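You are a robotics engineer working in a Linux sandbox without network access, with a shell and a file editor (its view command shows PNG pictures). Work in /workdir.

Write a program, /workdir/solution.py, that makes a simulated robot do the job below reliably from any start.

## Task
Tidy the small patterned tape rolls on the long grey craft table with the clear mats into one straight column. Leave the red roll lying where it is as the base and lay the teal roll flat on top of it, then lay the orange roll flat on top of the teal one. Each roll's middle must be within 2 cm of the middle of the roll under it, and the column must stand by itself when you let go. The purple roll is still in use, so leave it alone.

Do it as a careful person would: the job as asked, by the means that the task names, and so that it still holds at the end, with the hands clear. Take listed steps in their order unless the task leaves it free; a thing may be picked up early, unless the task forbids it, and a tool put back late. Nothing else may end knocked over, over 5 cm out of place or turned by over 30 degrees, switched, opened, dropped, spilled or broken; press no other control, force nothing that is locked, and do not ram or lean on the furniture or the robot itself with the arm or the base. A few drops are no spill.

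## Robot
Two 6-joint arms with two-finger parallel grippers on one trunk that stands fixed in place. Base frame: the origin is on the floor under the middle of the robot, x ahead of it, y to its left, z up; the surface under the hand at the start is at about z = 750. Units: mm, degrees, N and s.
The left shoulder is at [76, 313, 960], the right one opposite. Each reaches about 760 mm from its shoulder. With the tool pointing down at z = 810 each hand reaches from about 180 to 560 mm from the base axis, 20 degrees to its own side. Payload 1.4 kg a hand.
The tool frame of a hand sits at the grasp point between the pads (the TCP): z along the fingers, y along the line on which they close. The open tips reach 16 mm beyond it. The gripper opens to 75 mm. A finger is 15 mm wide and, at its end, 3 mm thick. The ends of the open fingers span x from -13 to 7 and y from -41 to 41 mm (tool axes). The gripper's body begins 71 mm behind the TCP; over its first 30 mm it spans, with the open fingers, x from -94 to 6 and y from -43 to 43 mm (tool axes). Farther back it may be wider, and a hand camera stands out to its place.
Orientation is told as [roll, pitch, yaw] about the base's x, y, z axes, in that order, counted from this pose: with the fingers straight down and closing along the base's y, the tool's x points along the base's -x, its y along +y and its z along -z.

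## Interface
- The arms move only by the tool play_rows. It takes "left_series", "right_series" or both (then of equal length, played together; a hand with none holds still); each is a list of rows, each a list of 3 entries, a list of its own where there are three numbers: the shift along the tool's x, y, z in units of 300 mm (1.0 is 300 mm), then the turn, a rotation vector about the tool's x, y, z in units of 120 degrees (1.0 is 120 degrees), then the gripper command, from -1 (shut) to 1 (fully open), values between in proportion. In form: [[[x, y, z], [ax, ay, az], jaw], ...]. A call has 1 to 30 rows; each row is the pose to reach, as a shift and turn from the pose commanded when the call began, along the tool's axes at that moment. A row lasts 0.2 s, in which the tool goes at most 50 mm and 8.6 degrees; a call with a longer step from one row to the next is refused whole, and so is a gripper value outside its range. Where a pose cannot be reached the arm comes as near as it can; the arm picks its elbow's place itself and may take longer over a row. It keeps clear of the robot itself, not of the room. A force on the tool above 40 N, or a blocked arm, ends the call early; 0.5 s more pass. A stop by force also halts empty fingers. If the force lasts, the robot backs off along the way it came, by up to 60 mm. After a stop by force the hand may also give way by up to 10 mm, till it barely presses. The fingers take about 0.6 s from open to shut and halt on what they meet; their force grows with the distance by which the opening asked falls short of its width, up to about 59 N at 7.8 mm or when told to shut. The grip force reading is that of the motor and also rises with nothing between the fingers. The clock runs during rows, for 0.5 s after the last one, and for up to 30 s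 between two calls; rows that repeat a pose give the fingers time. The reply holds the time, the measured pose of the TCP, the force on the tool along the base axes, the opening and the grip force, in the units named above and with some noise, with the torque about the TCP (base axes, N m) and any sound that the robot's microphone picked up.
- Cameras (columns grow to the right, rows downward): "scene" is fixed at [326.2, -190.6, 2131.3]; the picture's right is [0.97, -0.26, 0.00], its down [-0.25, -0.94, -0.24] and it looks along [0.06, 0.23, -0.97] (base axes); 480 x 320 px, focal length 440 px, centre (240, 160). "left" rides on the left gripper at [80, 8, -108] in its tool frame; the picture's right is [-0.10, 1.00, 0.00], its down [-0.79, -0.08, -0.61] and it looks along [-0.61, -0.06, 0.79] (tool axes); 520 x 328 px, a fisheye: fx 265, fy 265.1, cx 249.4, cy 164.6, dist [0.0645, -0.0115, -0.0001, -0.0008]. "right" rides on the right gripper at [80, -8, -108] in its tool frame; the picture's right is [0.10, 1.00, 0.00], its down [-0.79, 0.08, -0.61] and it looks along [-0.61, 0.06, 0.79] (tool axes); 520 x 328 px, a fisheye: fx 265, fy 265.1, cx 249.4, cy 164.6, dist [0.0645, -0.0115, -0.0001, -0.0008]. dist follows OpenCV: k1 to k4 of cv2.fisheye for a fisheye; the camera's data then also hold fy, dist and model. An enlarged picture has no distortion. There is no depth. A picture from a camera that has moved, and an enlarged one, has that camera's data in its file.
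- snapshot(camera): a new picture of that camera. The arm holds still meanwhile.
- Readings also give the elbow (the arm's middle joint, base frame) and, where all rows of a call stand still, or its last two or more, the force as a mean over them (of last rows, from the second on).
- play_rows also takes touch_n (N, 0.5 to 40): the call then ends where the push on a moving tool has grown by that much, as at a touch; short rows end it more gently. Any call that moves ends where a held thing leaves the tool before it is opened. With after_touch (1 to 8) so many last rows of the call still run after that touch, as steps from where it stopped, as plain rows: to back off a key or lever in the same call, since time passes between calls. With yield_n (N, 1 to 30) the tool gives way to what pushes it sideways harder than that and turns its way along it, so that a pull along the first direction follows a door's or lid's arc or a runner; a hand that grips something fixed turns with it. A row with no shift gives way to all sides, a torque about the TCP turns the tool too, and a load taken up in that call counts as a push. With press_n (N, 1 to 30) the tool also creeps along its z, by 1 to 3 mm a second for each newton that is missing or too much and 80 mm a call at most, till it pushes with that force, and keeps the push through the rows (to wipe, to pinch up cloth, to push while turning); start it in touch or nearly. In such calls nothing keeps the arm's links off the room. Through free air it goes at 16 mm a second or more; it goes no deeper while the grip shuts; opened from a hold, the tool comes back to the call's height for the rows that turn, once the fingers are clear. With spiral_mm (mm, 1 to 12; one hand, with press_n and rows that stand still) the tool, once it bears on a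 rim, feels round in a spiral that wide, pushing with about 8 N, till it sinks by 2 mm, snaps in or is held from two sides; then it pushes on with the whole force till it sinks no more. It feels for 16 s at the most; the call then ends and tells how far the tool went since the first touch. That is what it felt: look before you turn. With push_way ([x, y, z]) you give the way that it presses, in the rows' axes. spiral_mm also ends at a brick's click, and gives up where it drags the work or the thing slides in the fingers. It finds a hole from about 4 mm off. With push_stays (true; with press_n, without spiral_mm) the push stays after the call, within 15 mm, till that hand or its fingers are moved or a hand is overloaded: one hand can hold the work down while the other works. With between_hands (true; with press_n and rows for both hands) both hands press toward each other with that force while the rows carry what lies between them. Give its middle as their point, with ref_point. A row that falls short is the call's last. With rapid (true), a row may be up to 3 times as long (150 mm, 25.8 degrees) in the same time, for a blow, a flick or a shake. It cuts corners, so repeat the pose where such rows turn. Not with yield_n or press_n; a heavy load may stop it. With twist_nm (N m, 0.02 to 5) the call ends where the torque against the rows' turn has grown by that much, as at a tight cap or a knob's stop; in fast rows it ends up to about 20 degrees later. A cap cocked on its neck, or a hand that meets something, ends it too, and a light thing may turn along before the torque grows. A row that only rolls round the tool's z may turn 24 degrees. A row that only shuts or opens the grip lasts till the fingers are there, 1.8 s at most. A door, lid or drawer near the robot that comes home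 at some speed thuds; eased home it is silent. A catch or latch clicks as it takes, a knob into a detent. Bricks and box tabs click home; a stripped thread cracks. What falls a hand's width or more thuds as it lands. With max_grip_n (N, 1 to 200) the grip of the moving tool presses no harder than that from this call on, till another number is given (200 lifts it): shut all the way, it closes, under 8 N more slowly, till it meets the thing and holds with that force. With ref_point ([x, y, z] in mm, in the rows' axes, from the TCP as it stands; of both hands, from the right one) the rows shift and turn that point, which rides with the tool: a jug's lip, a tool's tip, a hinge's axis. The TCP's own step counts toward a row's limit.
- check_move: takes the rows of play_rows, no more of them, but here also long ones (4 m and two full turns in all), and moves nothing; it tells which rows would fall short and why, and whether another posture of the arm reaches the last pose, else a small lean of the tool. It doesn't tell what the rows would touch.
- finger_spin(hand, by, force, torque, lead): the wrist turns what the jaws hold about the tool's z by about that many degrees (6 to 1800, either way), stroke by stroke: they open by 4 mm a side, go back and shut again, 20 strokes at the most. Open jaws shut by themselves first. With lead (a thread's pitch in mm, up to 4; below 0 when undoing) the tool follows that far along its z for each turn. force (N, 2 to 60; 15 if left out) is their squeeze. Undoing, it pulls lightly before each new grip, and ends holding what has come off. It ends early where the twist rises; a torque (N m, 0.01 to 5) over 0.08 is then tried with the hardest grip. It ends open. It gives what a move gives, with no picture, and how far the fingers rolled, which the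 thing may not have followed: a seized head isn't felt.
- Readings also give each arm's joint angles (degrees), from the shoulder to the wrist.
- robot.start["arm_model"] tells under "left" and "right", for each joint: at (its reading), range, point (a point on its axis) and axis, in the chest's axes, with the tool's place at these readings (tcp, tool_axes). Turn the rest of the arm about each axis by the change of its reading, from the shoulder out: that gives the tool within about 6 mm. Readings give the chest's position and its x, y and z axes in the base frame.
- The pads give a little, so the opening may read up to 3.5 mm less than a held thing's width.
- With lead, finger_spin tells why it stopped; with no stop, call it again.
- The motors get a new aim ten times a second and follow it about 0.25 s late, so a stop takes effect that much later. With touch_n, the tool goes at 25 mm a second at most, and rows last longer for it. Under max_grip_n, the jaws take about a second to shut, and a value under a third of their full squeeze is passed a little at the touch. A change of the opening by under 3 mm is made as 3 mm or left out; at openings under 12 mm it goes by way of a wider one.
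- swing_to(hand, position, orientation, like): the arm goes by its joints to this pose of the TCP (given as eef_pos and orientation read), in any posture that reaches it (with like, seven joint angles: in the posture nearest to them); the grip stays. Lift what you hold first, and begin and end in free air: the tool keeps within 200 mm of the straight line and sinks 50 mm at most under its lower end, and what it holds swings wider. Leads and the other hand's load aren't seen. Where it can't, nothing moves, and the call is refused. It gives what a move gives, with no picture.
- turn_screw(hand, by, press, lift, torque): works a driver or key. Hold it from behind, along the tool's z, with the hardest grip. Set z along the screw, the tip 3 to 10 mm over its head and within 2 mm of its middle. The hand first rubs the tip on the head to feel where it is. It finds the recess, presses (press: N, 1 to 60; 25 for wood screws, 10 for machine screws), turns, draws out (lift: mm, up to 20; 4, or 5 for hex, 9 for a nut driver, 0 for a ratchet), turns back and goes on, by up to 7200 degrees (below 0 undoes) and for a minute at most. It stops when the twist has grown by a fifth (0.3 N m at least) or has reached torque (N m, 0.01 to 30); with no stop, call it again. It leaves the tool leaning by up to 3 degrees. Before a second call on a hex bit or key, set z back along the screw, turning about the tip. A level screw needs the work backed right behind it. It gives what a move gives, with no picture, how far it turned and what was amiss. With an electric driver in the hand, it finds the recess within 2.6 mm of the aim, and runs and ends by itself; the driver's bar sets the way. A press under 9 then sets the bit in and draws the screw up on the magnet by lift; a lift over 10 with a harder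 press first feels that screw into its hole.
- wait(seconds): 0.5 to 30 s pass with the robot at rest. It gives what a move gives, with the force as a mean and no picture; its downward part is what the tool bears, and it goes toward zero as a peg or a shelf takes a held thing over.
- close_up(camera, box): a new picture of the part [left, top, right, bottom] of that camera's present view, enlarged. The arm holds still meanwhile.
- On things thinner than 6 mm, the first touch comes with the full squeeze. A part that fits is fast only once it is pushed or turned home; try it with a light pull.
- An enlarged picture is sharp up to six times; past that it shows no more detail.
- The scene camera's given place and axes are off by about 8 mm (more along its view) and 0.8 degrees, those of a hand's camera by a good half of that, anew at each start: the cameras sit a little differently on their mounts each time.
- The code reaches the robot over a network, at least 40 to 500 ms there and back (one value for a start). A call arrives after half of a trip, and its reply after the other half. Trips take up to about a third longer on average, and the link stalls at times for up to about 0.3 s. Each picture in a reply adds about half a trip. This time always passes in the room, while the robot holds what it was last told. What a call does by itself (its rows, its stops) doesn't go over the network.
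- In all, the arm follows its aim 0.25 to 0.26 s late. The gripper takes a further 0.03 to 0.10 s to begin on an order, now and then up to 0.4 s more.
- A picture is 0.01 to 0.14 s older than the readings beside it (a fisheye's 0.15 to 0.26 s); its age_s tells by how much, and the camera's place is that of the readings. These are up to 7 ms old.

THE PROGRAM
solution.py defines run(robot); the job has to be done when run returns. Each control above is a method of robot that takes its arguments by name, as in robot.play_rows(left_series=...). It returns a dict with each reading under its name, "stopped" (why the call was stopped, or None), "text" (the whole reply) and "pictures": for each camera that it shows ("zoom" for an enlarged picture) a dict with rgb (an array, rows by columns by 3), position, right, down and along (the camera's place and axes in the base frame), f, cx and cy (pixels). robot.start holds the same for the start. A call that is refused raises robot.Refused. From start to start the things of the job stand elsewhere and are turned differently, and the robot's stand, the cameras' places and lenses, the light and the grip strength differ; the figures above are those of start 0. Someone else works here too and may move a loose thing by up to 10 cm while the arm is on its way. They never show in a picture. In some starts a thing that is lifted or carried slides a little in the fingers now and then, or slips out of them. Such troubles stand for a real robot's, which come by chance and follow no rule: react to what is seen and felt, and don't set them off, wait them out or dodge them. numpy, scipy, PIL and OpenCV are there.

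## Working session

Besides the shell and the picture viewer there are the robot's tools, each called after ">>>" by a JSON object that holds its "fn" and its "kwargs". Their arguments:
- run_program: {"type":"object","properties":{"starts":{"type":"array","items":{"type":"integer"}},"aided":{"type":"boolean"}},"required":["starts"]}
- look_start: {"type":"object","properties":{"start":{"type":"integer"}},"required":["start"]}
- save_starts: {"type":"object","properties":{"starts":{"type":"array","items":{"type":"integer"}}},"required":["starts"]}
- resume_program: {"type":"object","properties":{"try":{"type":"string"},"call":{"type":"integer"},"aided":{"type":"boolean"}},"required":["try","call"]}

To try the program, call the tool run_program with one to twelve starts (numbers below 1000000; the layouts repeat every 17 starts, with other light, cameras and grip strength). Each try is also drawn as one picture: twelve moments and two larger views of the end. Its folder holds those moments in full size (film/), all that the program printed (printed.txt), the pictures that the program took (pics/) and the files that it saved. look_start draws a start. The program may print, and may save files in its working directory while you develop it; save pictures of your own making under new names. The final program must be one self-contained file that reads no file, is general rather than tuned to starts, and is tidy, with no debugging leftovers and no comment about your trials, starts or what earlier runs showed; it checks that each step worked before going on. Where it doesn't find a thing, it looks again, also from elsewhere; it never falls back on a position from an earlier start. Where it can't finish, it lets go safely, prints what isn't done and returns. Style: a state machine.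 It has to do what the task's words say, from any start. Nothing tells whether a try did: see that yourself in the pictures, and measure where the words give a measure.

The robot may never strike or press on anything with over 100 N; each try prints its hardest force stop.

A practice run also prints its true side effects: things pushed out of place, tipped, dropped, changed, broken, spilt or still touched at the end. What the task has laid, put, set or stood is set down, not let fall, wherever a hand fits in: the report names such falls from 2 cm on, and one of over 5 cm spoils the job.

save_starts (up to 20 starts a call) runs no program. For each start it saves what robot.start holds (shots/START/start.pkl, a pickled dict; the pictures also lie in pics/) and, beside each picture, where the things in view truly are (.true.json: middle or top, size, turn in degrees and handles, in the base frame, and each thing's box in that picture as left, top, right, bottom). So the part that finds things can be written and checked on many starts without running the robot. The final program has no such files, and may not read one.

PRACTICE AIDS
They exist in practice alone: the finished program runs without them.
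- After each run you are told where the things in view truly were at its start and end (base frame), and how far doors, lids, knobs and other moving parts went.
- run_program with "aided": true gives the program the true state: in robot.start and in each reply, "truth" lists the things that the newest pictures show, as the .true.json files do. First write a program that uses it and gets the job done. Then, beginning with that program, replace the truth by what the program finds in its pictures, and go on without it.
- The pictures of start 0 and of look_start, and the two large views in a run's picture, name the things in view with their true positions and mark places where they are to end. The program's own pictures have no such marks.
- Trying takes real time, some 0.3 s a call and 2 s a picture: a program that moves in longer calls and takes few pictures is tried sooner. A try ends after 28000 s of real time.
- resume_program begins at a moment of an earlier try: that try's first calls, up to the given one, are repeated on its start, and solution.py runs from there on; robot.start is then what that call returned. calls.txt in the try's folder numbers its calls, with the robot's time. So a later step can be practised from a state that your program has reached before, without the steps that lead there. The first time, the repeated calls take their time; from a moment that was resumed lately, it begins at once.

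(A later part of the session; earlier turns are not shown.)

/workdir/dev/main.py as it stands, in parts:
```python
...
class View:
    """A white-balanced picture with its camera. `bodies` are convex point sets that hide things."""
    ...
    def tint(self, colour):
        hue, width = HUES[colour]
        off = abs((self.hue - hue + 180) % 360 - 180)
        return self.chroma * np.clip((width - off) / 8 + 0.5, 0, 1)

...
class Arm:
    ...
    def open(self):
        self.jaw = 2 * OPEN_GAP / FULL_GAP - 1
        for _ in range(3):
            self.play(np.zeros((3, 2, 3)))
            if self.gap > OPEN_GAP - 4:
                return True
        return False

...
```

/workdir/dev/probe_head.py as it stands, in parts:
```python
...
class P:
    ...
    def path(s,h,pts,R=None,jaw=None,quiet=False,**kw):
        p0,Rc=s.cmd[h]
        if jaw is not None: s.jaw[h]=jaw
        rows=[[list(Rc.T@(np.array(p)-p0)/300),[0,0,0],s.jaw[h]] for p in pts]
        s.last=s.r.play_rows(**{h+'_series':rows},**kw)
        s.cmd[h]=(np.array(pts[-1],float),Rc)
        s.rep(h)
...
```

>>> {"fn": "run_program", "kwargs": {"starts": [69,70,71,72,73,74,75,76,77,78,79,80]}}

```text
start 69: the program ran to its end; ended at 80 s after 57 calls; force stops 0; side effects: none; picture: runs/019_start69/film.png
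truly, at the start (base frame, mm): washi tape middle [561.0, 182.0, 759.0], turned 136.0 degrees; washi tape middle [490.0, 50.0, 759.0], turned -90.0 degrees; washi tape middle [401.0, -158.0, 759.0], turned 106.0 degrees; washi tape middle [667.0, -60.0, 759.0], turned -92.0 degrees; craft mat middle [502.0, 55.0, 751.0], turned -91.0 degrees; scrap tub middle [630.0, 780.0, 790.0], turned -90.0 degrees
truly, at the end (base frame, mm): washi tape middle [489.0, 50.0, 774.0], turned 119.0 degrees; washi tape middle [490.0, 50.0, 759.0], turned -90.0 degrees; washi tape middle [488.0, 52.0, 789.0], turned 122.0 degrees; washi tape middle [667.0, -60.0, 759.0], turned -92.0 degrees; craft mat middle [482.0, -772.0, 751.0], turned -91.0 degrees
Done: teal lies on red and orange on teal.
survey plan approach descend take carry centre touch_down release inspect survey plan approach descend take carry centre touch_down release inspect survey plan finish

start 70: the program ran to its end; ended at 90 s after 61 calls; force stops 0; side effects: none; picture: runs/019_start70/film.png
truly, at the start (base frame, mm): washi tape middle [466.0, 88.0, 759.0], turned 33.0 degrees; washi tape middle [590.0, 0.0, 759.0], turned -90.0 degrees; washi tape middle [441.0, -242.0, 759.0], turned -179.0 degrees; washi tape middle [666.0, 113.0, 759.0], turned -148.0 degrees; craft mat middle [602.0, 5.0, 751.0], turned -91.0 degrees
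truly, at the end (base frame, mm): washi tape middle [590.0, 2.0, 774.0], turned 32.0 degrees; washi tape middle [590.0, 0.0, 759.0], turned -90.0 degrees; washi tape middle [591.0, 4.0, 789.0], turned -151.0 degrees; washi tape middle [666.0, 113.0, 759.0], turned -148.0 degrees
Done: teal lies on red and orange on teal.
survey plan approach descend take carry centre touch_down release inspect survey plan approach descend take carry centre touch_down release inspect survey plan finish

start 71: the program ran to its end; ended at 86 s after 63 calls; force stops 0; side effects: none; picture: runs/019_start71/film.png
truly, at the start (base frame, mm): washi tape middle [437.0, 63.0, 759.0], turned -149.0 degrees; washi tape middle [540.0, 0.0, 759.0], turned -90.0 degrees; washi tape middle [460.0, -283.0, 759.0], turned 27.0 degrees; washi tape middle [591.0, 100.0, 759.0], turned 106.0 degrees; craft mat middle [552.0, 5.0, 751.0], turned -91.0 degrees
truly, at the end (base frame, mm): washi tape middle [541.0, -1.0, 774.0], turned -151.0 degrees; washi tape middle [540.0, 0.0, 759.0], turned -90.0 degrees; washi tape middle [542.0, 2.0, 789.0], turned 55.0 degrees; washi tape middle [591.0, 100.0, 759.0], turned 106.0 degrees
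truly, parts that move: paint carousel tray turns from 0 (shut) to 360 (open) degrees: -0 at the start, -0 to -0 on the way, -0 at the end
Done: teal lies on red and orange on teal.
survey plan approach descend take carry centre touch_down release inspect survey plan approach descend take carry centre touch_down release inspect survey plan finish

start 72: the program ran to its end; ended at 86 s after 59 calls; force stops 0; side effects: none; picture: runs/019_start72/film.png
truly, at the start (base frame, mm): washi tape middle [512.0, 76.0, 759.0], turned -48.0 degrees; washi tape middle [490.0, 0.0, 759.0], turned -90.0 degrees; washi tape middle [483.0, -230.0, 759.0], turned 12.0 degrees; washi tape middle [679.0, -77.0, 759.0], turned 7.0 degrees; craft mat middle [502.0, 5.0, 751.0], turned -91.0 degrees
truly, at the end (base frame, mm): washi tape middle [492.0, -1.0, 774.0], turned -37.0 degrees; washi tape middle [490.0, 0.0, 759.0], turned -90.0 degrees; washi tape middle [495.0, 3.0, 789.0], turned 31.0 degrees; washi tape middle [679.0, -77.0, 759.0], turned 7.0 degrees
truly, parts that move: paint carousel tray turns from 0 (shut) to 360 (open) degrees: -0 at the start, -0 to -0 on the way, -0 at the end
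Done: teal lies on red and orange on teal.
survey plan approach descend take carry centre touch_down release inspect survey plan approach descend take carry centre touch_down release inspect survey plan finish

start 73: the program ran to its end; ended at 97 s after 59 calls; force stops 0; side effects: none; picture: runs/019_start73/film.png
truly, at the start (base frame, mm): washi tape middle [528.0, 176.0, 759.0], turned 175.0 degrees; washi tape middle [540.0, 50.0, 759.0], turned -90.0 degrees; washi tape middle [424.0, -29.0, 759.0], turned 8.0 degrees; washi tape middle [583.0, -23.0, 759.0], turned 132.0 degrees; craft mat middle [552.0, 55.0, 751.0], turned -91.0 degrees
truly, at the end (base frame, mm): washi tape middle [540.0, 51.0, 774.0], turned 148.0 degrees; washi tape middle [540.0, 50.0, 759.0], turned -90.0 degrees; washi tape middle [540.0, 51.0, 789.0], turned 29.0 degrees; washi tape middle [583.0, -23.0, 759.0], turned 132.0 degrees; craft mat middle [532.0, -772.0, 751.0], turned -91.0 degrees
Done: teal lies on red and orange on teal.
survey plan approach descend take carry centre touch_down release inspect survey plan approach descend take carry centre touch_down release inspect survey plan finish

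start 74: the program ran to its end; ended at 104 s after 67 calls; force stops 0; side effects: none; picture: runs/019_start74/film.png
truly, at the start (base frame, mm): washi tape middle [385.0, 149.0, 759.0], turned 90.0 degrees; washi tape middle [540.0, -50.0, 759.0], turned -90.0 degrees; washi tape middle [472.0, -76.0, 759.0], turned -89.0 degrees; washi tape middle [673.0, 90.0, 759.0], turned 111.0 degrees; craft mat middle [552.0, -45.0, 751.0], turned -91.0 degrees
truly, at the end (base frame, mm): washi tape middle [540.0, -51.0, 774.0], turned 63.0 degrees; washi tape middle [540.0, -50.0, 759.0], turned -90.0 degrees; washi tape middle [544.0, -51.0, 789.0], turned -91.0 degrees; washi tape middle [673.0, 90.0, 759.0], turned 111.0 degrees
Done: teal lies on red and orange on teal.
survey plan approach descend take carry centre touch_down release inspect survey plan approach descend take carry centre touch_down release inspect survey plan finish

start 75: the program ran to its end; ended at 111 s after 73 calls; force stops 0; side effects: none; picture: runs/019_start75/film.png
truly, at the start (base frame, mm): washi tape middle [409.0, 123.0, 759.0], turned 170.0 degrees; washi tape middle [490.0, -50.0, 759.0], turned -90.0 degrees; washi tape middle [412.0, -74.0, 759.0], turned 166.0 degrees; washi tape middle [691.0, 67.0, 759.0], turned -119.0 degrees; craft mat middle [502.0, -45.0, 751.0], turned -91.0 degrees
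truly, at the end (base frame, mm): washi tape middle [489.0, -50.0, 774.0], turned 141.0 degrees; washi tape middle [490.0, -50.0, 759.0], turned -90.0 degrees; washi tape middle [487.0, -49.0, 789.0], turned 145.0 degrees; washi tape middle [691.0, 67.0, 759.0], turned -119.0 degrees; paint bottle middle [721.0, -417.0, 817.0], turned 87.0 degrees
Done: teal lies on red and orange on teal.
survey plan approach descend take carry [!20 stopped in row 8 (left hand): the held thing left the tool; the comman] lost survey plan approach descend take carry centre touch_down release inspect survey plan approach descend take carry centre touch_down release inspect survey plan finish

start 76: the program ran to its end; ended at 86 s after 57 calls; force stops 0; side effects: none; picture: runs/019_start76/film.png
truly, at the start (base frame, mm): washi tape middle [451.0, 183.0, 759.0], turned 12.0 degrees; washi tape middle [590.0, 0.0, 759.0], turned -90.0 degrees; washi tape middle [498.0, -46.0, 759.0], turned -11.0 degrees; washi tape middle [690.0, 19.0, 759.0], turned -53.0 degrees; craft mat middle [602.0, 5.0, 751.0], turned -91.0 degrees
truly, at the end (base frame, mm): washi tape middle [590.0, -2.0, 774.0], turned -2.0 degrees; washi tape middle [590.0, 0.0, 759.0], turned -90.0 degrees; washi tape middle [591.0, -1.0, 789.0], turned -13.0 degrees; washi tape middle [690.0, 19.0, 759.0], turned -53.0 degrees
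Done: teal lies on red and orange on teal.
survey plan approach descend take carry centre touch_down release inspect survey plan approach descend take carry centre touch_down release inspect survey plan finish

start 77: the program ran to its end; ended at 693 s after 428 calls; force stops 0; side effects: none; picture: runs/019_start77/film.png
truly, at the start (base frame, mm): washi tape middle [435.0, 272.0, 759.0], turned 132.0 degrees; washi tape middle [590.0, 50.0, 759.0], turned -90.0 degrees; washi tape middle [555.0, -37.0, 759.0], turned -15.0 degrees; washi tape middle [680.0, -56.0, 759.0], turned 145.0 degrees; craft mat middle [602.0, 55.0, 751.0], turned -91.0 degrees
truly, at the end (base frame, mm): washi tape middle [476.0, 2.0, 759.0], turned 84.0 degrees; washi tape middle [590.0, 50.0, 759.0], turned -90.0 degrees; washi tape middle [555.0, -37.0, 759.0], turned -15.0 degrees; washi tape middle [680.0, -56.0, 759.0], turned 145.0 degrees
Not done: teal and orange not stacked, because too many attempts failed.
survey plan approach descend take carry centre carry centre carry centre carry centre carry set_aside release inspect survey plan approach descend take back_off plan approach descend take carry set_aside release inspect survey plan approach descend take carry centre carry centre carry centre carry centre carry set_aside release inspect survey plan approach descend take carry centre carry set_aside release inspect survey plan approach descend take carry set_aside release inspect survey plan approach descend take carry centre carry set_aside release inspect survey plan approach descend take carry set_aside release inspect survey plan approach descend take carry set_aside release inspect survey plan approach descend take carry centre carry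 set_aside release inspect survey plan approach descend take carry set_aside release inspect survey plan approach descend take carry centre carry centre carry set_aside release inspect survey plan approach descend take back_off plan approach descend take back_off plan approach descend take back_off plan approach descend take back_off plan finish

start 78: the program ran to its end; ended at 86 s after 59 calls; force stops 0; side effects: none; picture: runs/019_start78/film.png
truly, at the start (base frame, mm): washi tape middle [419.0, 66.0, 759.0], turned -155.0 degrees; washi tape middle [490.0, -50.0, 759.0], turned -90.0 degrees; washi tape middle [556.0, -280.0, 759.0], turned -92.0 degrees; washi tape middle [686.0, -74.0, 759.0], turned 151.0 degrees; craft mat middle [502.0, -45.0, 751.0], turned -91.0 degrees
truly, at the end (base frame, mm): washi tape middle [490.0, -52.0, 774.0], turned -170.0 degrees; washi tape middle [490.0, -50.0, 759.0], turned -90.0 degrees; washi tape middle [492.0, -49.0, 789.0], turned -64.0 degrees; washi tape middle [686.0, -74.0, 759.0], turned 151.0 degrees; scrap tub middle [630.0, 680.0, 790.0], turned -90.0 degrees; paint bottle middle [721.0, -417.0, 817.0], turned 87.0 degrees; paint bottle middle [725.0, -457.0, 817.0], turned -4.0 degrees
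Done: teal lies on red and orange on teal.
survey plan approach descend take carry centre touch_down release inspect survey plan approach descend take carry centre touch_down release inspect survey plan finish

start 79: the program ran to its end; ended at 88 s after 61 calls; force stops 0; side effects: none; picture: runs/019_start79/film.png
truly, at the start (base frame, mm): washi tape middle [597.0, 234.0, 759.0], turned -160.0 degrees; washi tape middle [540.0, 50.0, 759.0], turned -90.0 degrees; washi tape middle [519.0, -69.0, 759.0], turned 102.0 degrees; washi tape middle [741.0, 175.0, 759.0], turned -179.0 degrees; craft mat middle [552.0, 55.0, 751.0], turned -91.0 degrees
truly, at the end (base frame, mm): washi tape middle [543.0, 48.0, 774.0], turned 170.0 degrees; washi tape middle [540.0, 50.0, 759.0], turned -90.0 degrees; washi tape middle [545.0, 47.0, 789.0], turned 92.0 degrees; washi tape middle [741.0, 175.0, 759.0], turned -179.0 degrees; craft mat middle [532.0, -772.0, 751.0], turned -91.0 degrees
Done: teal lies on red and orange on teal.
survey plan approach descend take carry centre touch_down release inspect survey plan approach descend take carry centre touch_down release inspect survey plan finish

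start 80: the program ran to its end; ended at 93 s after 57 calls; force stops 0; side effects: none; picture: runs/019_start80/film.png
truly, at the start (base frame, mm): washi tape middle [460.0, 145.0, 759.0], turned 178.0 degrees; washi tape middle [490.0, 50.0, 759.0], turned -90.0 degrees; washi tape middle [475.0, -17.0, 759.0], turned -159.0 degrees; washi tape middle [613.0, -37.0, 759.0], turned 147.0 degrees; craft mat middle [502.0, 55.0, 751.0], turned -91.0 degrees; scrap tub middle [630.0, 780.0, 790.0], turned -90.0 degrees
truly, at the end (base frame, mm): washi tape middle [489.0, 49.0, 774.0], turned 148.0 degrees; washi tape middle [490.0, 50.0, 759.0], turned -90.0 degrees; washi tape middle [488.0, 51.0, 789.0], turned -122.0 degrees; washi tape middle [613.0, -37.0, 759.0], turned 147.0 degrees; craft mat middle [482.0, -772.0, 751.0], turned -91.0 degrees
Done: teal lies on red and orange on teal.
survey plan approach descend take carry centre touch_down release inspect survey plan approach descend take carry centre touch_down release inspect survey plan finish
```

```bash
cd /workdir && cut -c1-240 runs/019_start77/dev.txt | sed -n 1,130p; ls runs/019_start77/pics | head -30
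```

```text
SURVEY call 0 t 0
   move l [290. 450. 930.] by [  1.8 282.4 -78.2] err [-1.1 -1.  -3.7] [-0.3  0.8 -0.2] gap 75.0 0.1
   move r [ 290. -450.  930.] by [ -39.9 -396.6    6.2] err [-1.2  0.5 -3.2] [0.3 0.5 0.4] gap 75.0 0.0
   rolls {'red': array([592. ,  61.1, 759.5]), 'orange': array([557.1, -26.1, 759.5]), 'teal': array([436. , 283.8, 759.5]), 'purple': array([682.6, -45. , 759.5])}
PLAN call 7 t 7.7
   plan teal -> red left 30 -2
APPROACH call 7 t 7.7
   move l [406.7 285.1 842. ] by [ 118.1 -164.1  -84.1] err [-1.9  0.1  1.2] [ 0.5 -0.   0. ] gap 68.0 0.2
   mount [array([ 2.7, -0.2, -0.7])]
   look 10 skew [-1.3 -0.7  0.7] teal [441.2 270.1 752.5] t0.0 s0.76 v1.00 
   plan teal -> red left 30 -4
DESCEND call 10 t 14.5
   move l [436.9 270.4 810. ] by [ 32.1 -14.8 -33.2] err [ 0.4 -0.3  1.4] [ 0.1 -0.   0.1] gap 68.0 0.0
   mount [array([ 2.9, -0.5, -1.6])]
   look 12 skew [-1.3 -0.7  0.8] teal [437.9 270.2 754.5] t0.0 s0.70 v1.00 
   move l [433.6 270.6 791. ] by [ -3.7   0.5 -20.4] err [ 0.4 -0.2 -0.6] [-0.2 -0.3 -0.1] gap 68.0 0.2
   mount [array([ 2.9, -0.5, -1.1])]
   look 14 skew [-1.  -0.9  0.6] teal [437.  270.9 755.3] t0.0 s0.75 v1.00 
   move l [432.6 271.3 767.8] by [ -1.4   0.9 -22.6] err [-0.1  0.1 -0.5] [-0.  -0.1 -0.2] gap 68.0 0.1
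   look 16 skew [-1.3 -0.8  0.7] teal [436.7 272.2 754.9] t0.0 s0.67 v1.00 
TAKE call 16 t 20.7
   look 18 skew [-1.3 -0.8  0.7] teal [436.8 270.8 755.4] t0.4 s0.62 v0.82 HELD [ 1.3 -0.2 12.1] [-28.9   0.4 -49.5]
CARRY call 18 t 23.6
   move l [431.8 271.4 805.7] by [ 0.   0.  39.1] err [3.  0.4 3.8] [-0.1 -0.7  0.2] gap 47.5 20.9
   move l [612.  118.1 806.1] by [ 177.2 -153.7   -3.4] err [-2.   0.6  0.6] [0.3 0.3 0.2] gap 47.5 21.5
   look 21 skew [-0.5 -1.4  0.3] red [591.3  44.9 759.8] t0.0 s0.89 v1.00 | orange [555.3 -39.1 764.1] t1.9 s0.98 v1.00 | teal [618.  113.6 793.6] t1.7 s0.45 v0.82 HELD [-1.4 -1.4 16. ] [-28.    0.8 -50. ]
   plan teal -> red left 30 -26
CENTRE call 21 t 29.1
   move l [583.3  50.  807.9] by [-26.7 -68.7   1.2] err [-0.3 -0.  -0.7] [ 0.4  0.2 -0.2] gap 47.5 21.6
   look 23 skew [-0.6 -1.4  0.3] red [590.6  46.3 758.4] t0.0 s0.80 v0.71 | orange [553.2 -38.1 763.7] t0.1 s0.86 v0.49 HELD [-1.4 -1.4 16. ] [-28.    0.8 -50. ]
CARRY call 23 t 32.5
   move l [557.3  -3.  811.2] by [-25.7 -53.    4. ] err [ 0.  -1.9  0.4] [-0.4 -0.  -0.2] gap 47.5 21.0
   look 25 skew [-2.4 -0.7  1.3] red [593.9  49.1 757.3] t0.8 s0.97 v1.00 | orange [556.3 -39.1 758.1] t0.0 s0.88 v0.80 | teal [564.7  -8.8 798.2] t2.0 s0.49 v0.81 HELD [-0.9 -0.9 15.8] [-28.2   0.7 -49.9]
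   plan teal -> red left 30 -25
CENTRE call 25 t 35.1
   move l [586.4  53.  805.7] by [29.1 57.9 -5.9] err [-1.   1.4 -1.1] [0.4 0.  0.2] gap 47.5 21.2
   look 27 skew [-2.4 -0.7  1.3] red [591.8  50.4 758.8] t0.1 s0.80 v0.64 | orange [557.2 -37.1 758.3] t0.2 s0.94 v0.48 HELD [-0.9 -0.9 15.8] [-28.2   0.7 -49.9]
CARRY call 27 t 38.2
   move l [609.7 109.1 808.5] by [24.3 54.7  3.9] err [-0.2  1.6 -3.4] [0.1 0.2 0.1] gap 47.5 21.2
   look 29 skew [-0.4 -1.3  0.3] red [591.8  47.3 760.5] t0.0 s0.91 v1.00 | orange [556.6 -37.7 764.5] t2.1 s0.95 v1.00 | teal [617.  105.4 791.9] t2.5 s0.48 v0.82 HELD [-1.2 -1.3 16. ] [-28.   1. -50.]
   plan teal -> red left 30 -25
CENTRE call 29 t 40.9
   move l [609.5 110.7 812.8] by [0.  0.  7.7] err [ 1.8 -1.4  4.9] [-0.5 -0.2 -0.2] gap 47.5 21.7
   move l [584.2  52.  808.9] by [-27.1 -57.3  -8.8] err [ 1.3 -0.8  2.8] [-0.2 -0.6  0.1] gap 47.5 21.4
   look 32 skew [-1.4 -0.8  0.8] red [590.4  47.1 758.3] t0.0 s0.79 v0.80 | orange [552.8 -36.6 762.3] t1.0 s0.90 v0.46 HELD [-1.2 -1.3 16. ] [-28.   1. -50.]
CARRY call 32 t 45.3
   move l [608.3 106.1 811.7] by [22.8 54.9 -0. ] err [-1.7  2.1 -2.1] [0.3 0.2 0.2] gap 47.5 21.6
   look 34 skew [-0.4 -1.3  0.2] red [591.3  47.  760.4] t0.0 s0.90 v1.00 | orange [555.9 -37.9 765. ] t1.9 s0.95 v1.00 | teal [613.5 102.6 796.5] t0.9 s0.48 v0.83 HELD [-1.  -2.2 15.7] [-28.1   0.9 -49.9]
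   plan teal -> red left 30 -25
CENTRE call 34 t 47.7
   move l [584.4  52.6 808.5] by [-22.2 -55.6  -1.1] err [ 0.3 -1.6  2.8] [-0.2 -0.1 -0.1] gap 47.5 21.3
   look 36 skew [-1.3 -0.7  0.8] red [590.5  47.  758.7] t0.0 s0.83 v0.76 | orange [552.9 -36.8 762.8] t1.1 s0.89 v0.48 HELD [-1.  -2.2 15.7] [-28.1   0.9 -49.9]
CARRY call 36 t 50.6
   plan teal -> red left 30 -25
SET_ASIDE call 36 t 50.6
   move l [471.5   2.5 810.3] by [-113.2  -48.5   -1. ] err [-1.  -0.6 -2.1] [-0.2  0.7 -0. ] gap 47.5 21.5
   look 38 skew [-1.1  0.6  0.6] red [596.6  46.1 753.1] t0.0 s0.96 v1.00 HELD [-1.  -2.2 15.7] [-28.1   0.9 -49.9]
   move l [470.5   1.9 790.1] by [  0.    0.  -18.1] err [ 0.6 -0.2 -2.5] [0.2 0.1 0. ] gap 47.5 21.0
   move l [471.1   1.7 779.6] by [ 0.  0. -8.] err [-0.3  0.   2.4] [0. 0. 0.] gap 47.5 21.5
   move l [470.8   1.7 774. ] by [ 0.  0. -8.] err [-1.   0.2 -0.5] [0.1 0.1 0. ] gap 47.5 21.3
   move l [469.8   1.9 765.5] by [ 0.  0. -8.] err [ 1.7 -1.1  4.1] [-0.2 -0.3 -0. ] gap 47.5 21.1
   move l [471.5   0.8 761.6] by [ 0.  0. -8.] err [ 0.1 -0.5  7.4] [-0.1 -0.1  0. ] gap 47.5 21.5
   look 44 skew [-2.3 -0.3  1.3] red [598.3  46.1 757.3] t1.7 s0.67 v0.46 | orange [553.4 -38.9 759.8] t0.0 s0.98 v0.74 | teal [475.8  -2.9 757.7] t0.2 s0.51 v0.82 HELD [ 0.9 -0.3 12.5] [-28.2   0.5 -49.9]
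RELEASE call 44 t 61.0
   move l [472.4   0.8 811.8] by [ 0.   0.  41.9] err [ -0.4  -0.2 -11. ] [-0.1 -0.2 -0.1] gap 67.5 0.1
   move l [472.    0.6 811.8] by [ 0.  0. 11.] err [-0.2  0.2 -1.2] [ 0.1  0.2 -0. ] gap 67.5 0.1
INSPECT call 47 t 66.8
   look 48 skew [-2.2 -0.   1.2] red [588.5  49.  761.1] t0.2 s0.85 v0.59 | orange [557.5 -40.4 759.2] t0.2 s0.84 v1.00 | teal [476.6  -3.  758.5] t0.0 s0.65 v1.00 
SURVEY call 48 t 66.8
   move l [290. 450. 930.] by [-181.8  449.2  119.4] err [-0.4  2.1 -9.3] [-0.6  0.3 -0.1] gap 67.5 0.0
   rolls {'red': array([588.5,  49. , 761.1]), 'orange': array([557.5, -40.4, 759.2]), 'teal': array([476.6,  -3. , 758.5]), 'purple': array([682.6, -45. , 759.5])}
PLAN call 50 t 73.2
   plan teal -> red left 30 -36
APPROACH call 50 t 73.2
   move l [452.9  14.2 841. ] by [ 163.2 -438.   -79.8] err [-2.4 -0.1  3.1] [ 0.2 -0.8  0.1] gap 67.5 0.0
   look 53 skew [-2.5 -0.1  1.4] red [599.6  46.5 754.7] t1.3 s0.95 v1.00 | orange [559.3 -41.9 756.4] t0.7 s0.85 v1.00 | teal [478.7  -4.4 755.1] t0.0 s0.75 v1.00 
   plan teal -> red left 35 -36
DESCEND call 53 t 80.3
   move l [474.4  -1.2 812.2] by [ 23.9 -15.3 -31.9] err [-0.5  1.2  0.3] [ 0.7  0.1 -0.1] gap 67.5 0.2
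   look 55 skew [-2.2  0.2  1.2] red [587.8  51.5 760.1] t0.5 s0.94 v0.54 | orange [557.6 -37.9 758.4] t0.0 s0.85 v1.00 | teal [477.9  -1.8 757.2] t0.2 s0.54 v1.00 
   move l [473.7   1.2 793.4] by [ -0.2   1.2 -19.1] err [ 0.5 -0.5  0.5] [-0.3 -0.4  0.1] gap 67.5 0.1
   look 57 skew [-2.2  0.2  1.2] red [586.8  51.5 760.1] t0.1 s0.69 v0.49 | orange [556.4 -37.6 759. ] t0.0 s0.91 v1.00 | teal [477.3  -1.8 757.8] t0.4 s0.55 v1.00 
   move l [473.    1.3 769.9] by [ -1.2   0.6 -24. ] err [ 0.4 -0.6  0.1] [0. 0. 0.] gap 67.5 0.0
   look 59 skew [-2.1  0.1  1.2] red [586.2  51.2 759.7] t0.1 s0.62 v0.34 | orange [555.5 -37.5 759.1] t0.4 s0.96 v0.87 | teal [477.5  -2.6 757.9] t0.0 s0.61 v1.00 
TAKE call 59 t 88.7
   look 61 skew [-2.1  0.1  1.2] red [586.   50.8 759.7] t0.1 s0.69 v0.43 | orange [555.7 -38.4 759.1] t0.0 s0.91 v0.58 HELD [ 1.7  0.  12.4] [-32.7   0.2 -47. ]
BACK_OFF call 62 t 94.8
   move l [472.3  -0.1 811.7] by [ 0.   0.  42.3] err [ 2.3 -0.4  1.6] [-0.2 -0.2 -0.1] gap 67.7 0.0
PLAN call 63 t 96.5
   plan teal -> red left 30 -36
APPROACH call 63 t 96.5
   move l [454.   15.  840.4] by [-20.7  15.5  26.9] err [ 1.  -0.7  1.6] [-0.  -0.5  0.3] gap 67.7 0.0
   look 66 skew [-2.6 -0.1  1.5] red [599.8  48.9 755.1] t1.2 s0.92 v1.00 | orange [555.1 -36.4 759.9] t0.5 s0.87 v1.00 | teal [479.2  -2.6 755.4] t0.0 s0.67 v1.00 
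   plan teal -> red left 35 -36
DESCEND call 66 t 99.3
   move l [474.9   0.5 812.5] by [ 19.9 -13.8 -29.5] err [-2.6  1.9 -4.5] [ 0.6  0.8 -0. ] gap 67.7 0.0
   look 68 skew [-2.1  0.1  1.1] red [587.9  51.4 759.8] t0.6 s0.94 v0.55 | orange [556.9 -37.7 758.8] t0.0 s0.86 v1.00 | teal [478.2  -1.8 757.1] t0.2 s0.52 v1.00 
   move l [474.2   1.3 793.3] by [  1.9  -1.1 -14.7] err [0.3 0.6 0.2] [0.  0.  0.2] gap 67.7 0.0
   look 70 skew [-2.3 -0.1  1.2] red [587.3  51.4 760.9] t0.4 s0.84 v0.51 | orange [558.3 -38.7 758.8] t0.2 s0.84 v1.00 | teal [477.9  -1.7 757.7] t0.0 s0.61 v1.00 
   move l [473.7   1.4 769.9] by [ -0.8  -0.5 -23.6] err [ 0.2 -1.2  0.7] [-0.  -0.  -0.2] gap 67.7 0.1
   look 72 skew [-2.4  0.1  1.3] red [585.7  49.6 760.5] t0.2 s0.61 v0.33 | orange [557.6 -40.9 758.6] t0.0 s0.88 v0.88 | teal [476.2  -2.5 758.5] t0.8 s0.60 v1.00 
TAKE call 72 t 107.3
   look 74 skew [-2.4  0.1  1.3] red [584.9  49.9 760.3] t0.1 s0.64 v0.44 | orange [555.4 -39.3 759.3] t0.1 s0.91 v0.68 | teal [469.5   2.8 758.4] t0.4 s0.50 v0.83 HELD [11.7 -0.3  6.4] [-32.5  -0.6 -47.2]
CARRY call 74 t 111.4
   move l [474.6  -0.5 807.2] by [ 0.  0. 37.] err [0.6 0.5 0.8] [ 0.1  0.1 -0. ] gap 43.0 20.8
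   move l [564.5  -6.4 807.9] by [89.3 -6.4 -0.1] err [-0.2  0.8  0.7] [-0.   0.2  0.1] gap 43.0 20.9
   look 77 skew [-1.6 -1.1  0.8] red [595.5  49.4 756. ] t0.9 s0.95 v1.00 | orange [555.5 -35.8 761. ] t0.0 s0.92 v0.80 | teal [560.5  -1.  795.2] t44.8 s0.46 v0.78 HELD [12.2  2.8  7.7] [-55.7  -9.3  -9.9]
   plan teal -> red left 35 -36
SET_ASIDE call 77 t 115.9
   move l [470.6   3.2 808.1] by [-93.7   8.8  -0.5] err [ 0.8 -0.4  2.1] [-0.2  0.1 -0.1] gap 43.0 20.8
   look 79 skew [-1.7  0.1  0.9] red [604.6  44.6 752.3] t0.0 s0.66 v1.00 | teal [468.2   8.3 797. ] t46.9 s0.49 v0.78 HELD [12.2  2.6  7.7] [-55.7  -9.3  -9.8]
   move l [471.4   2.8 791.1] by [  0.    0.  -19.1] err [-1.7 -0.8 -3. ] [-0.   0.1 -0.2] gap 43.0 21.2
   move l [469.7   2.  780. ] by [ 0.   0.  -8.1] err [ 0.3 -0.4  0.5] [-0.1 -0.1 -0. ] gap 43.0 21.1
   move l [470.    1.6 772.5] by [ 0.  0. -8.] err [-0.2  0.   0. ] [0. 0. 0.] gap 43.0 20.7
   move l [469.8   1.6 764.5] by [ 0.  0. -8.] err [ 0.5 -0.3  5.5] [-0.1 -0.2  0. ] gap 43.0 21.5
   move l [470.3   1.3 762. ] by [ 0.  0. -8.] err [ 0.5 -0.5  7.7] [-0.2 -0.1 -0.2] gap 43.0 20.3
   look 85 skew [-1.7  0.1  0.9] red [606.9  43.9 753.2] t0.1 s0.62 v0.47 | orange [558.5 -42.7 757.3] t0.2 s0.89 v0.56 HELD [12.2  2.6  7.7] [-55.7  -9.3  -9.8]
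RELEASE call 85 t 125.5
   move l [472.2  -0.4 811.5] by [ 0.  0. 43.] err [ 0.8 -0.2 -8.4] [ 0.1  0.3 -0.2] gap 68.0 0.1
   move l [473.   -0.6 811.5] by [0.  0.  8.4] err [-1.1  0.8 -2.2] [0.2 0.2 0. ] gap 68.0 0.1
INSPECT call 88 t 130.8
   look 89 skew [-2.4  0.1  1.3] red [588.   48.9 761.3] t0.7 s0.95 v0.56 | orange [556.8 -40.4 759.5] t0.0 s0.84 v1.00 | teal [467.5   4.4 758.2] t0.5 s0.56 v1.00 
SURVEY call 89 t 130.8
   move l [290. 450. 930.] by [-181.9  449.8  120.7] err [-0.1  1.1 -8.2] [-0.8  0.5  0.3] gap 68.0 0.1
   rolls {'red': array([588. ,  48.9, 761.3]), 'orange': array([556.8, -40.4, 759.5]), 'teal': array([467.5,   4.4, 758.2]), 'purple': array([682.6, -45. , 759.5])}
PLAN call 91 t 137.4
   plan teal -> red left 30 -36
APPROACH call 91 t 137.4
   move l [443.7  21.6 840.7] by [ 153.7 -429.6  -81.2] err [-1.6  2.1  2.5] [ 0.4 -0.6  0.1] gap 68.0 0.0
   look 94 skew [-3.1 -1.2  1.7] red [601.2  46.2 758.6] t2.4 s0.95 v1.00 | orange [558.6 -40.1 761. ] t1.4 s0.91 v1.00 | teal [470.2   4.1 756.9] t0.0 s0.72 v1.00 
000_left.json
000_left.png
000_right.json
000_right.png
000_scene.json
000_scene.png
004_scene.json
004_scene.png
005_zoom.json
005_zoom.png
006_zoom.json
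006_zoom.png
007_zoom.json
007_zoom.png
008_zoom.json
008_zoom.png
012_left.json
012_left.png
014_zoom.json
014_zoom.png
016_zoom.json
016_zoom.png
019_zoom.json
019_zoom.png
021_zoom.json
021_zoom.png
025_left.json
025_left.png
028_zoom.json
028_zoom.png
```

View /workdir/runs/019_start77/film.png

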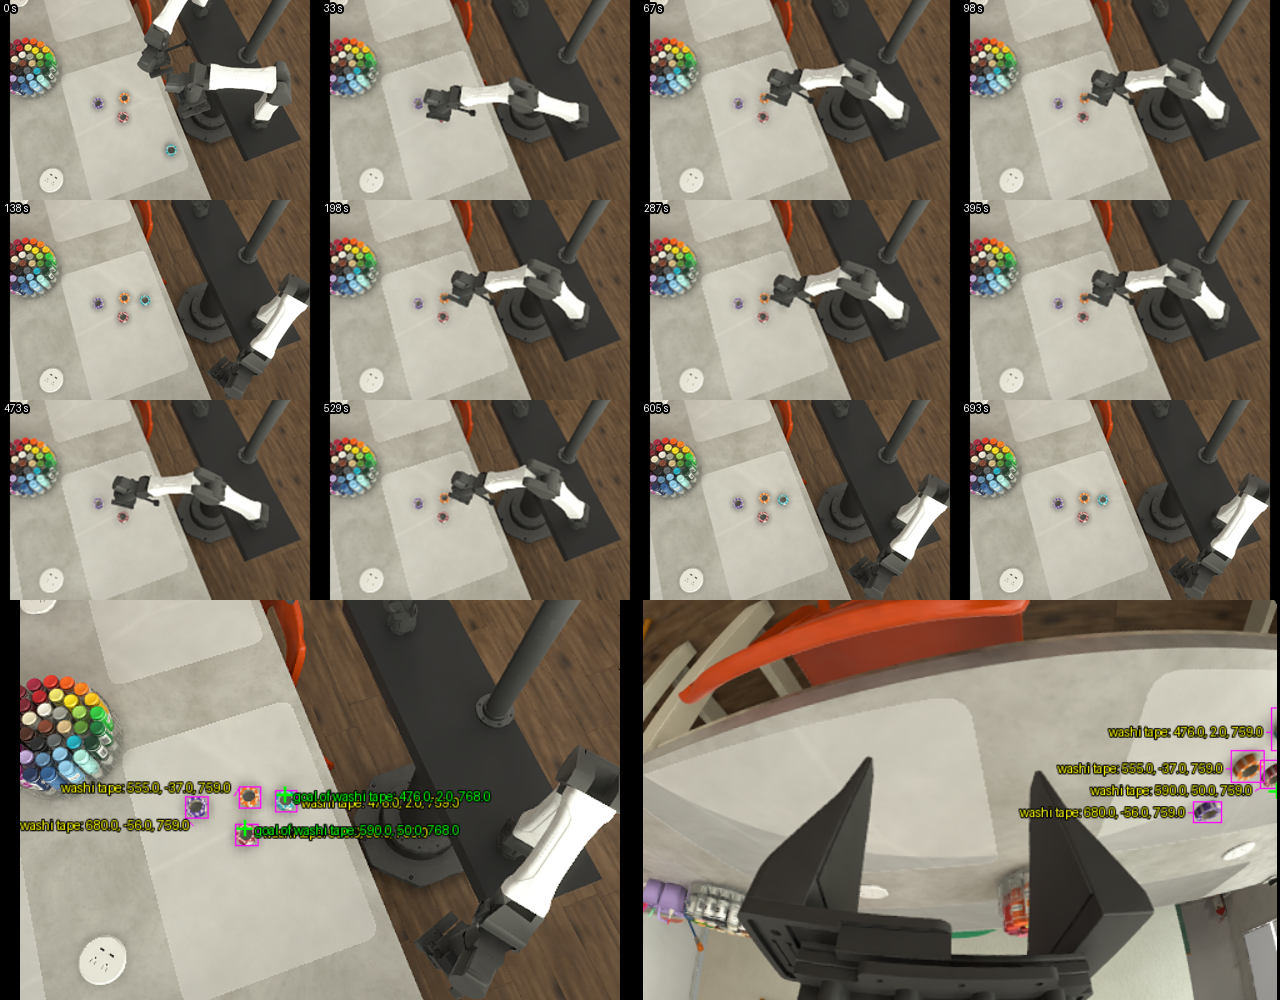

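```bash
cd /workdir && cat > dev/tintview.py <<'EOF'
import pickle,sys,numpy as np,cv2
sys.path.insert(0,'dev'); from main import *
r=sys.argv[1]; col=sys.argv[2]; ns=list(map(int,sys.argv[3:]))
st,log=pickle.load(open(f'{r}/log.pkl','rb'))
rows=[]
for n in ns:
    p=list(log[n-1][2]['pictures'].values())[0]; v=View(p)
    rgb=p['rgb']; print(n,rgb.shape,v.enough)
    t=np.clip(v.tint(col)*255/0.4,0,255).astype(np.uint8); c=np.clip(v.chroma*255/0.4,0,255).astype(np.uint8)
    h=cv2.cvtColor(np.dstack([((v.hue%360)/2).astype(np.uint8),np.full_like(t,255),np.clip(v.chroma*255/0.2,0,255).astype(np.uint8)]),cv2.COLOR_HSV2RGB)
    row=np.hstack([rgb,np.dstack([t]*3),h]); rows.append(cv2.resize(row,(1500,int(row.shape[0]*1500/row.shape[1]))))
cv2.imwrite('dev/o.png',np.vstack(rows)[...,::-1])
EOF
OMP_NUM_THREADS=1 python3 dev/tintview.py runs/019_start77 teal 18 21 23 61
```

```text
18 (520, 520, 3) 0.45
21 (328, 520, 3) 0.45
23 (520, 520, 3) 0.55
61 (520, 520, 3) 0.55
```

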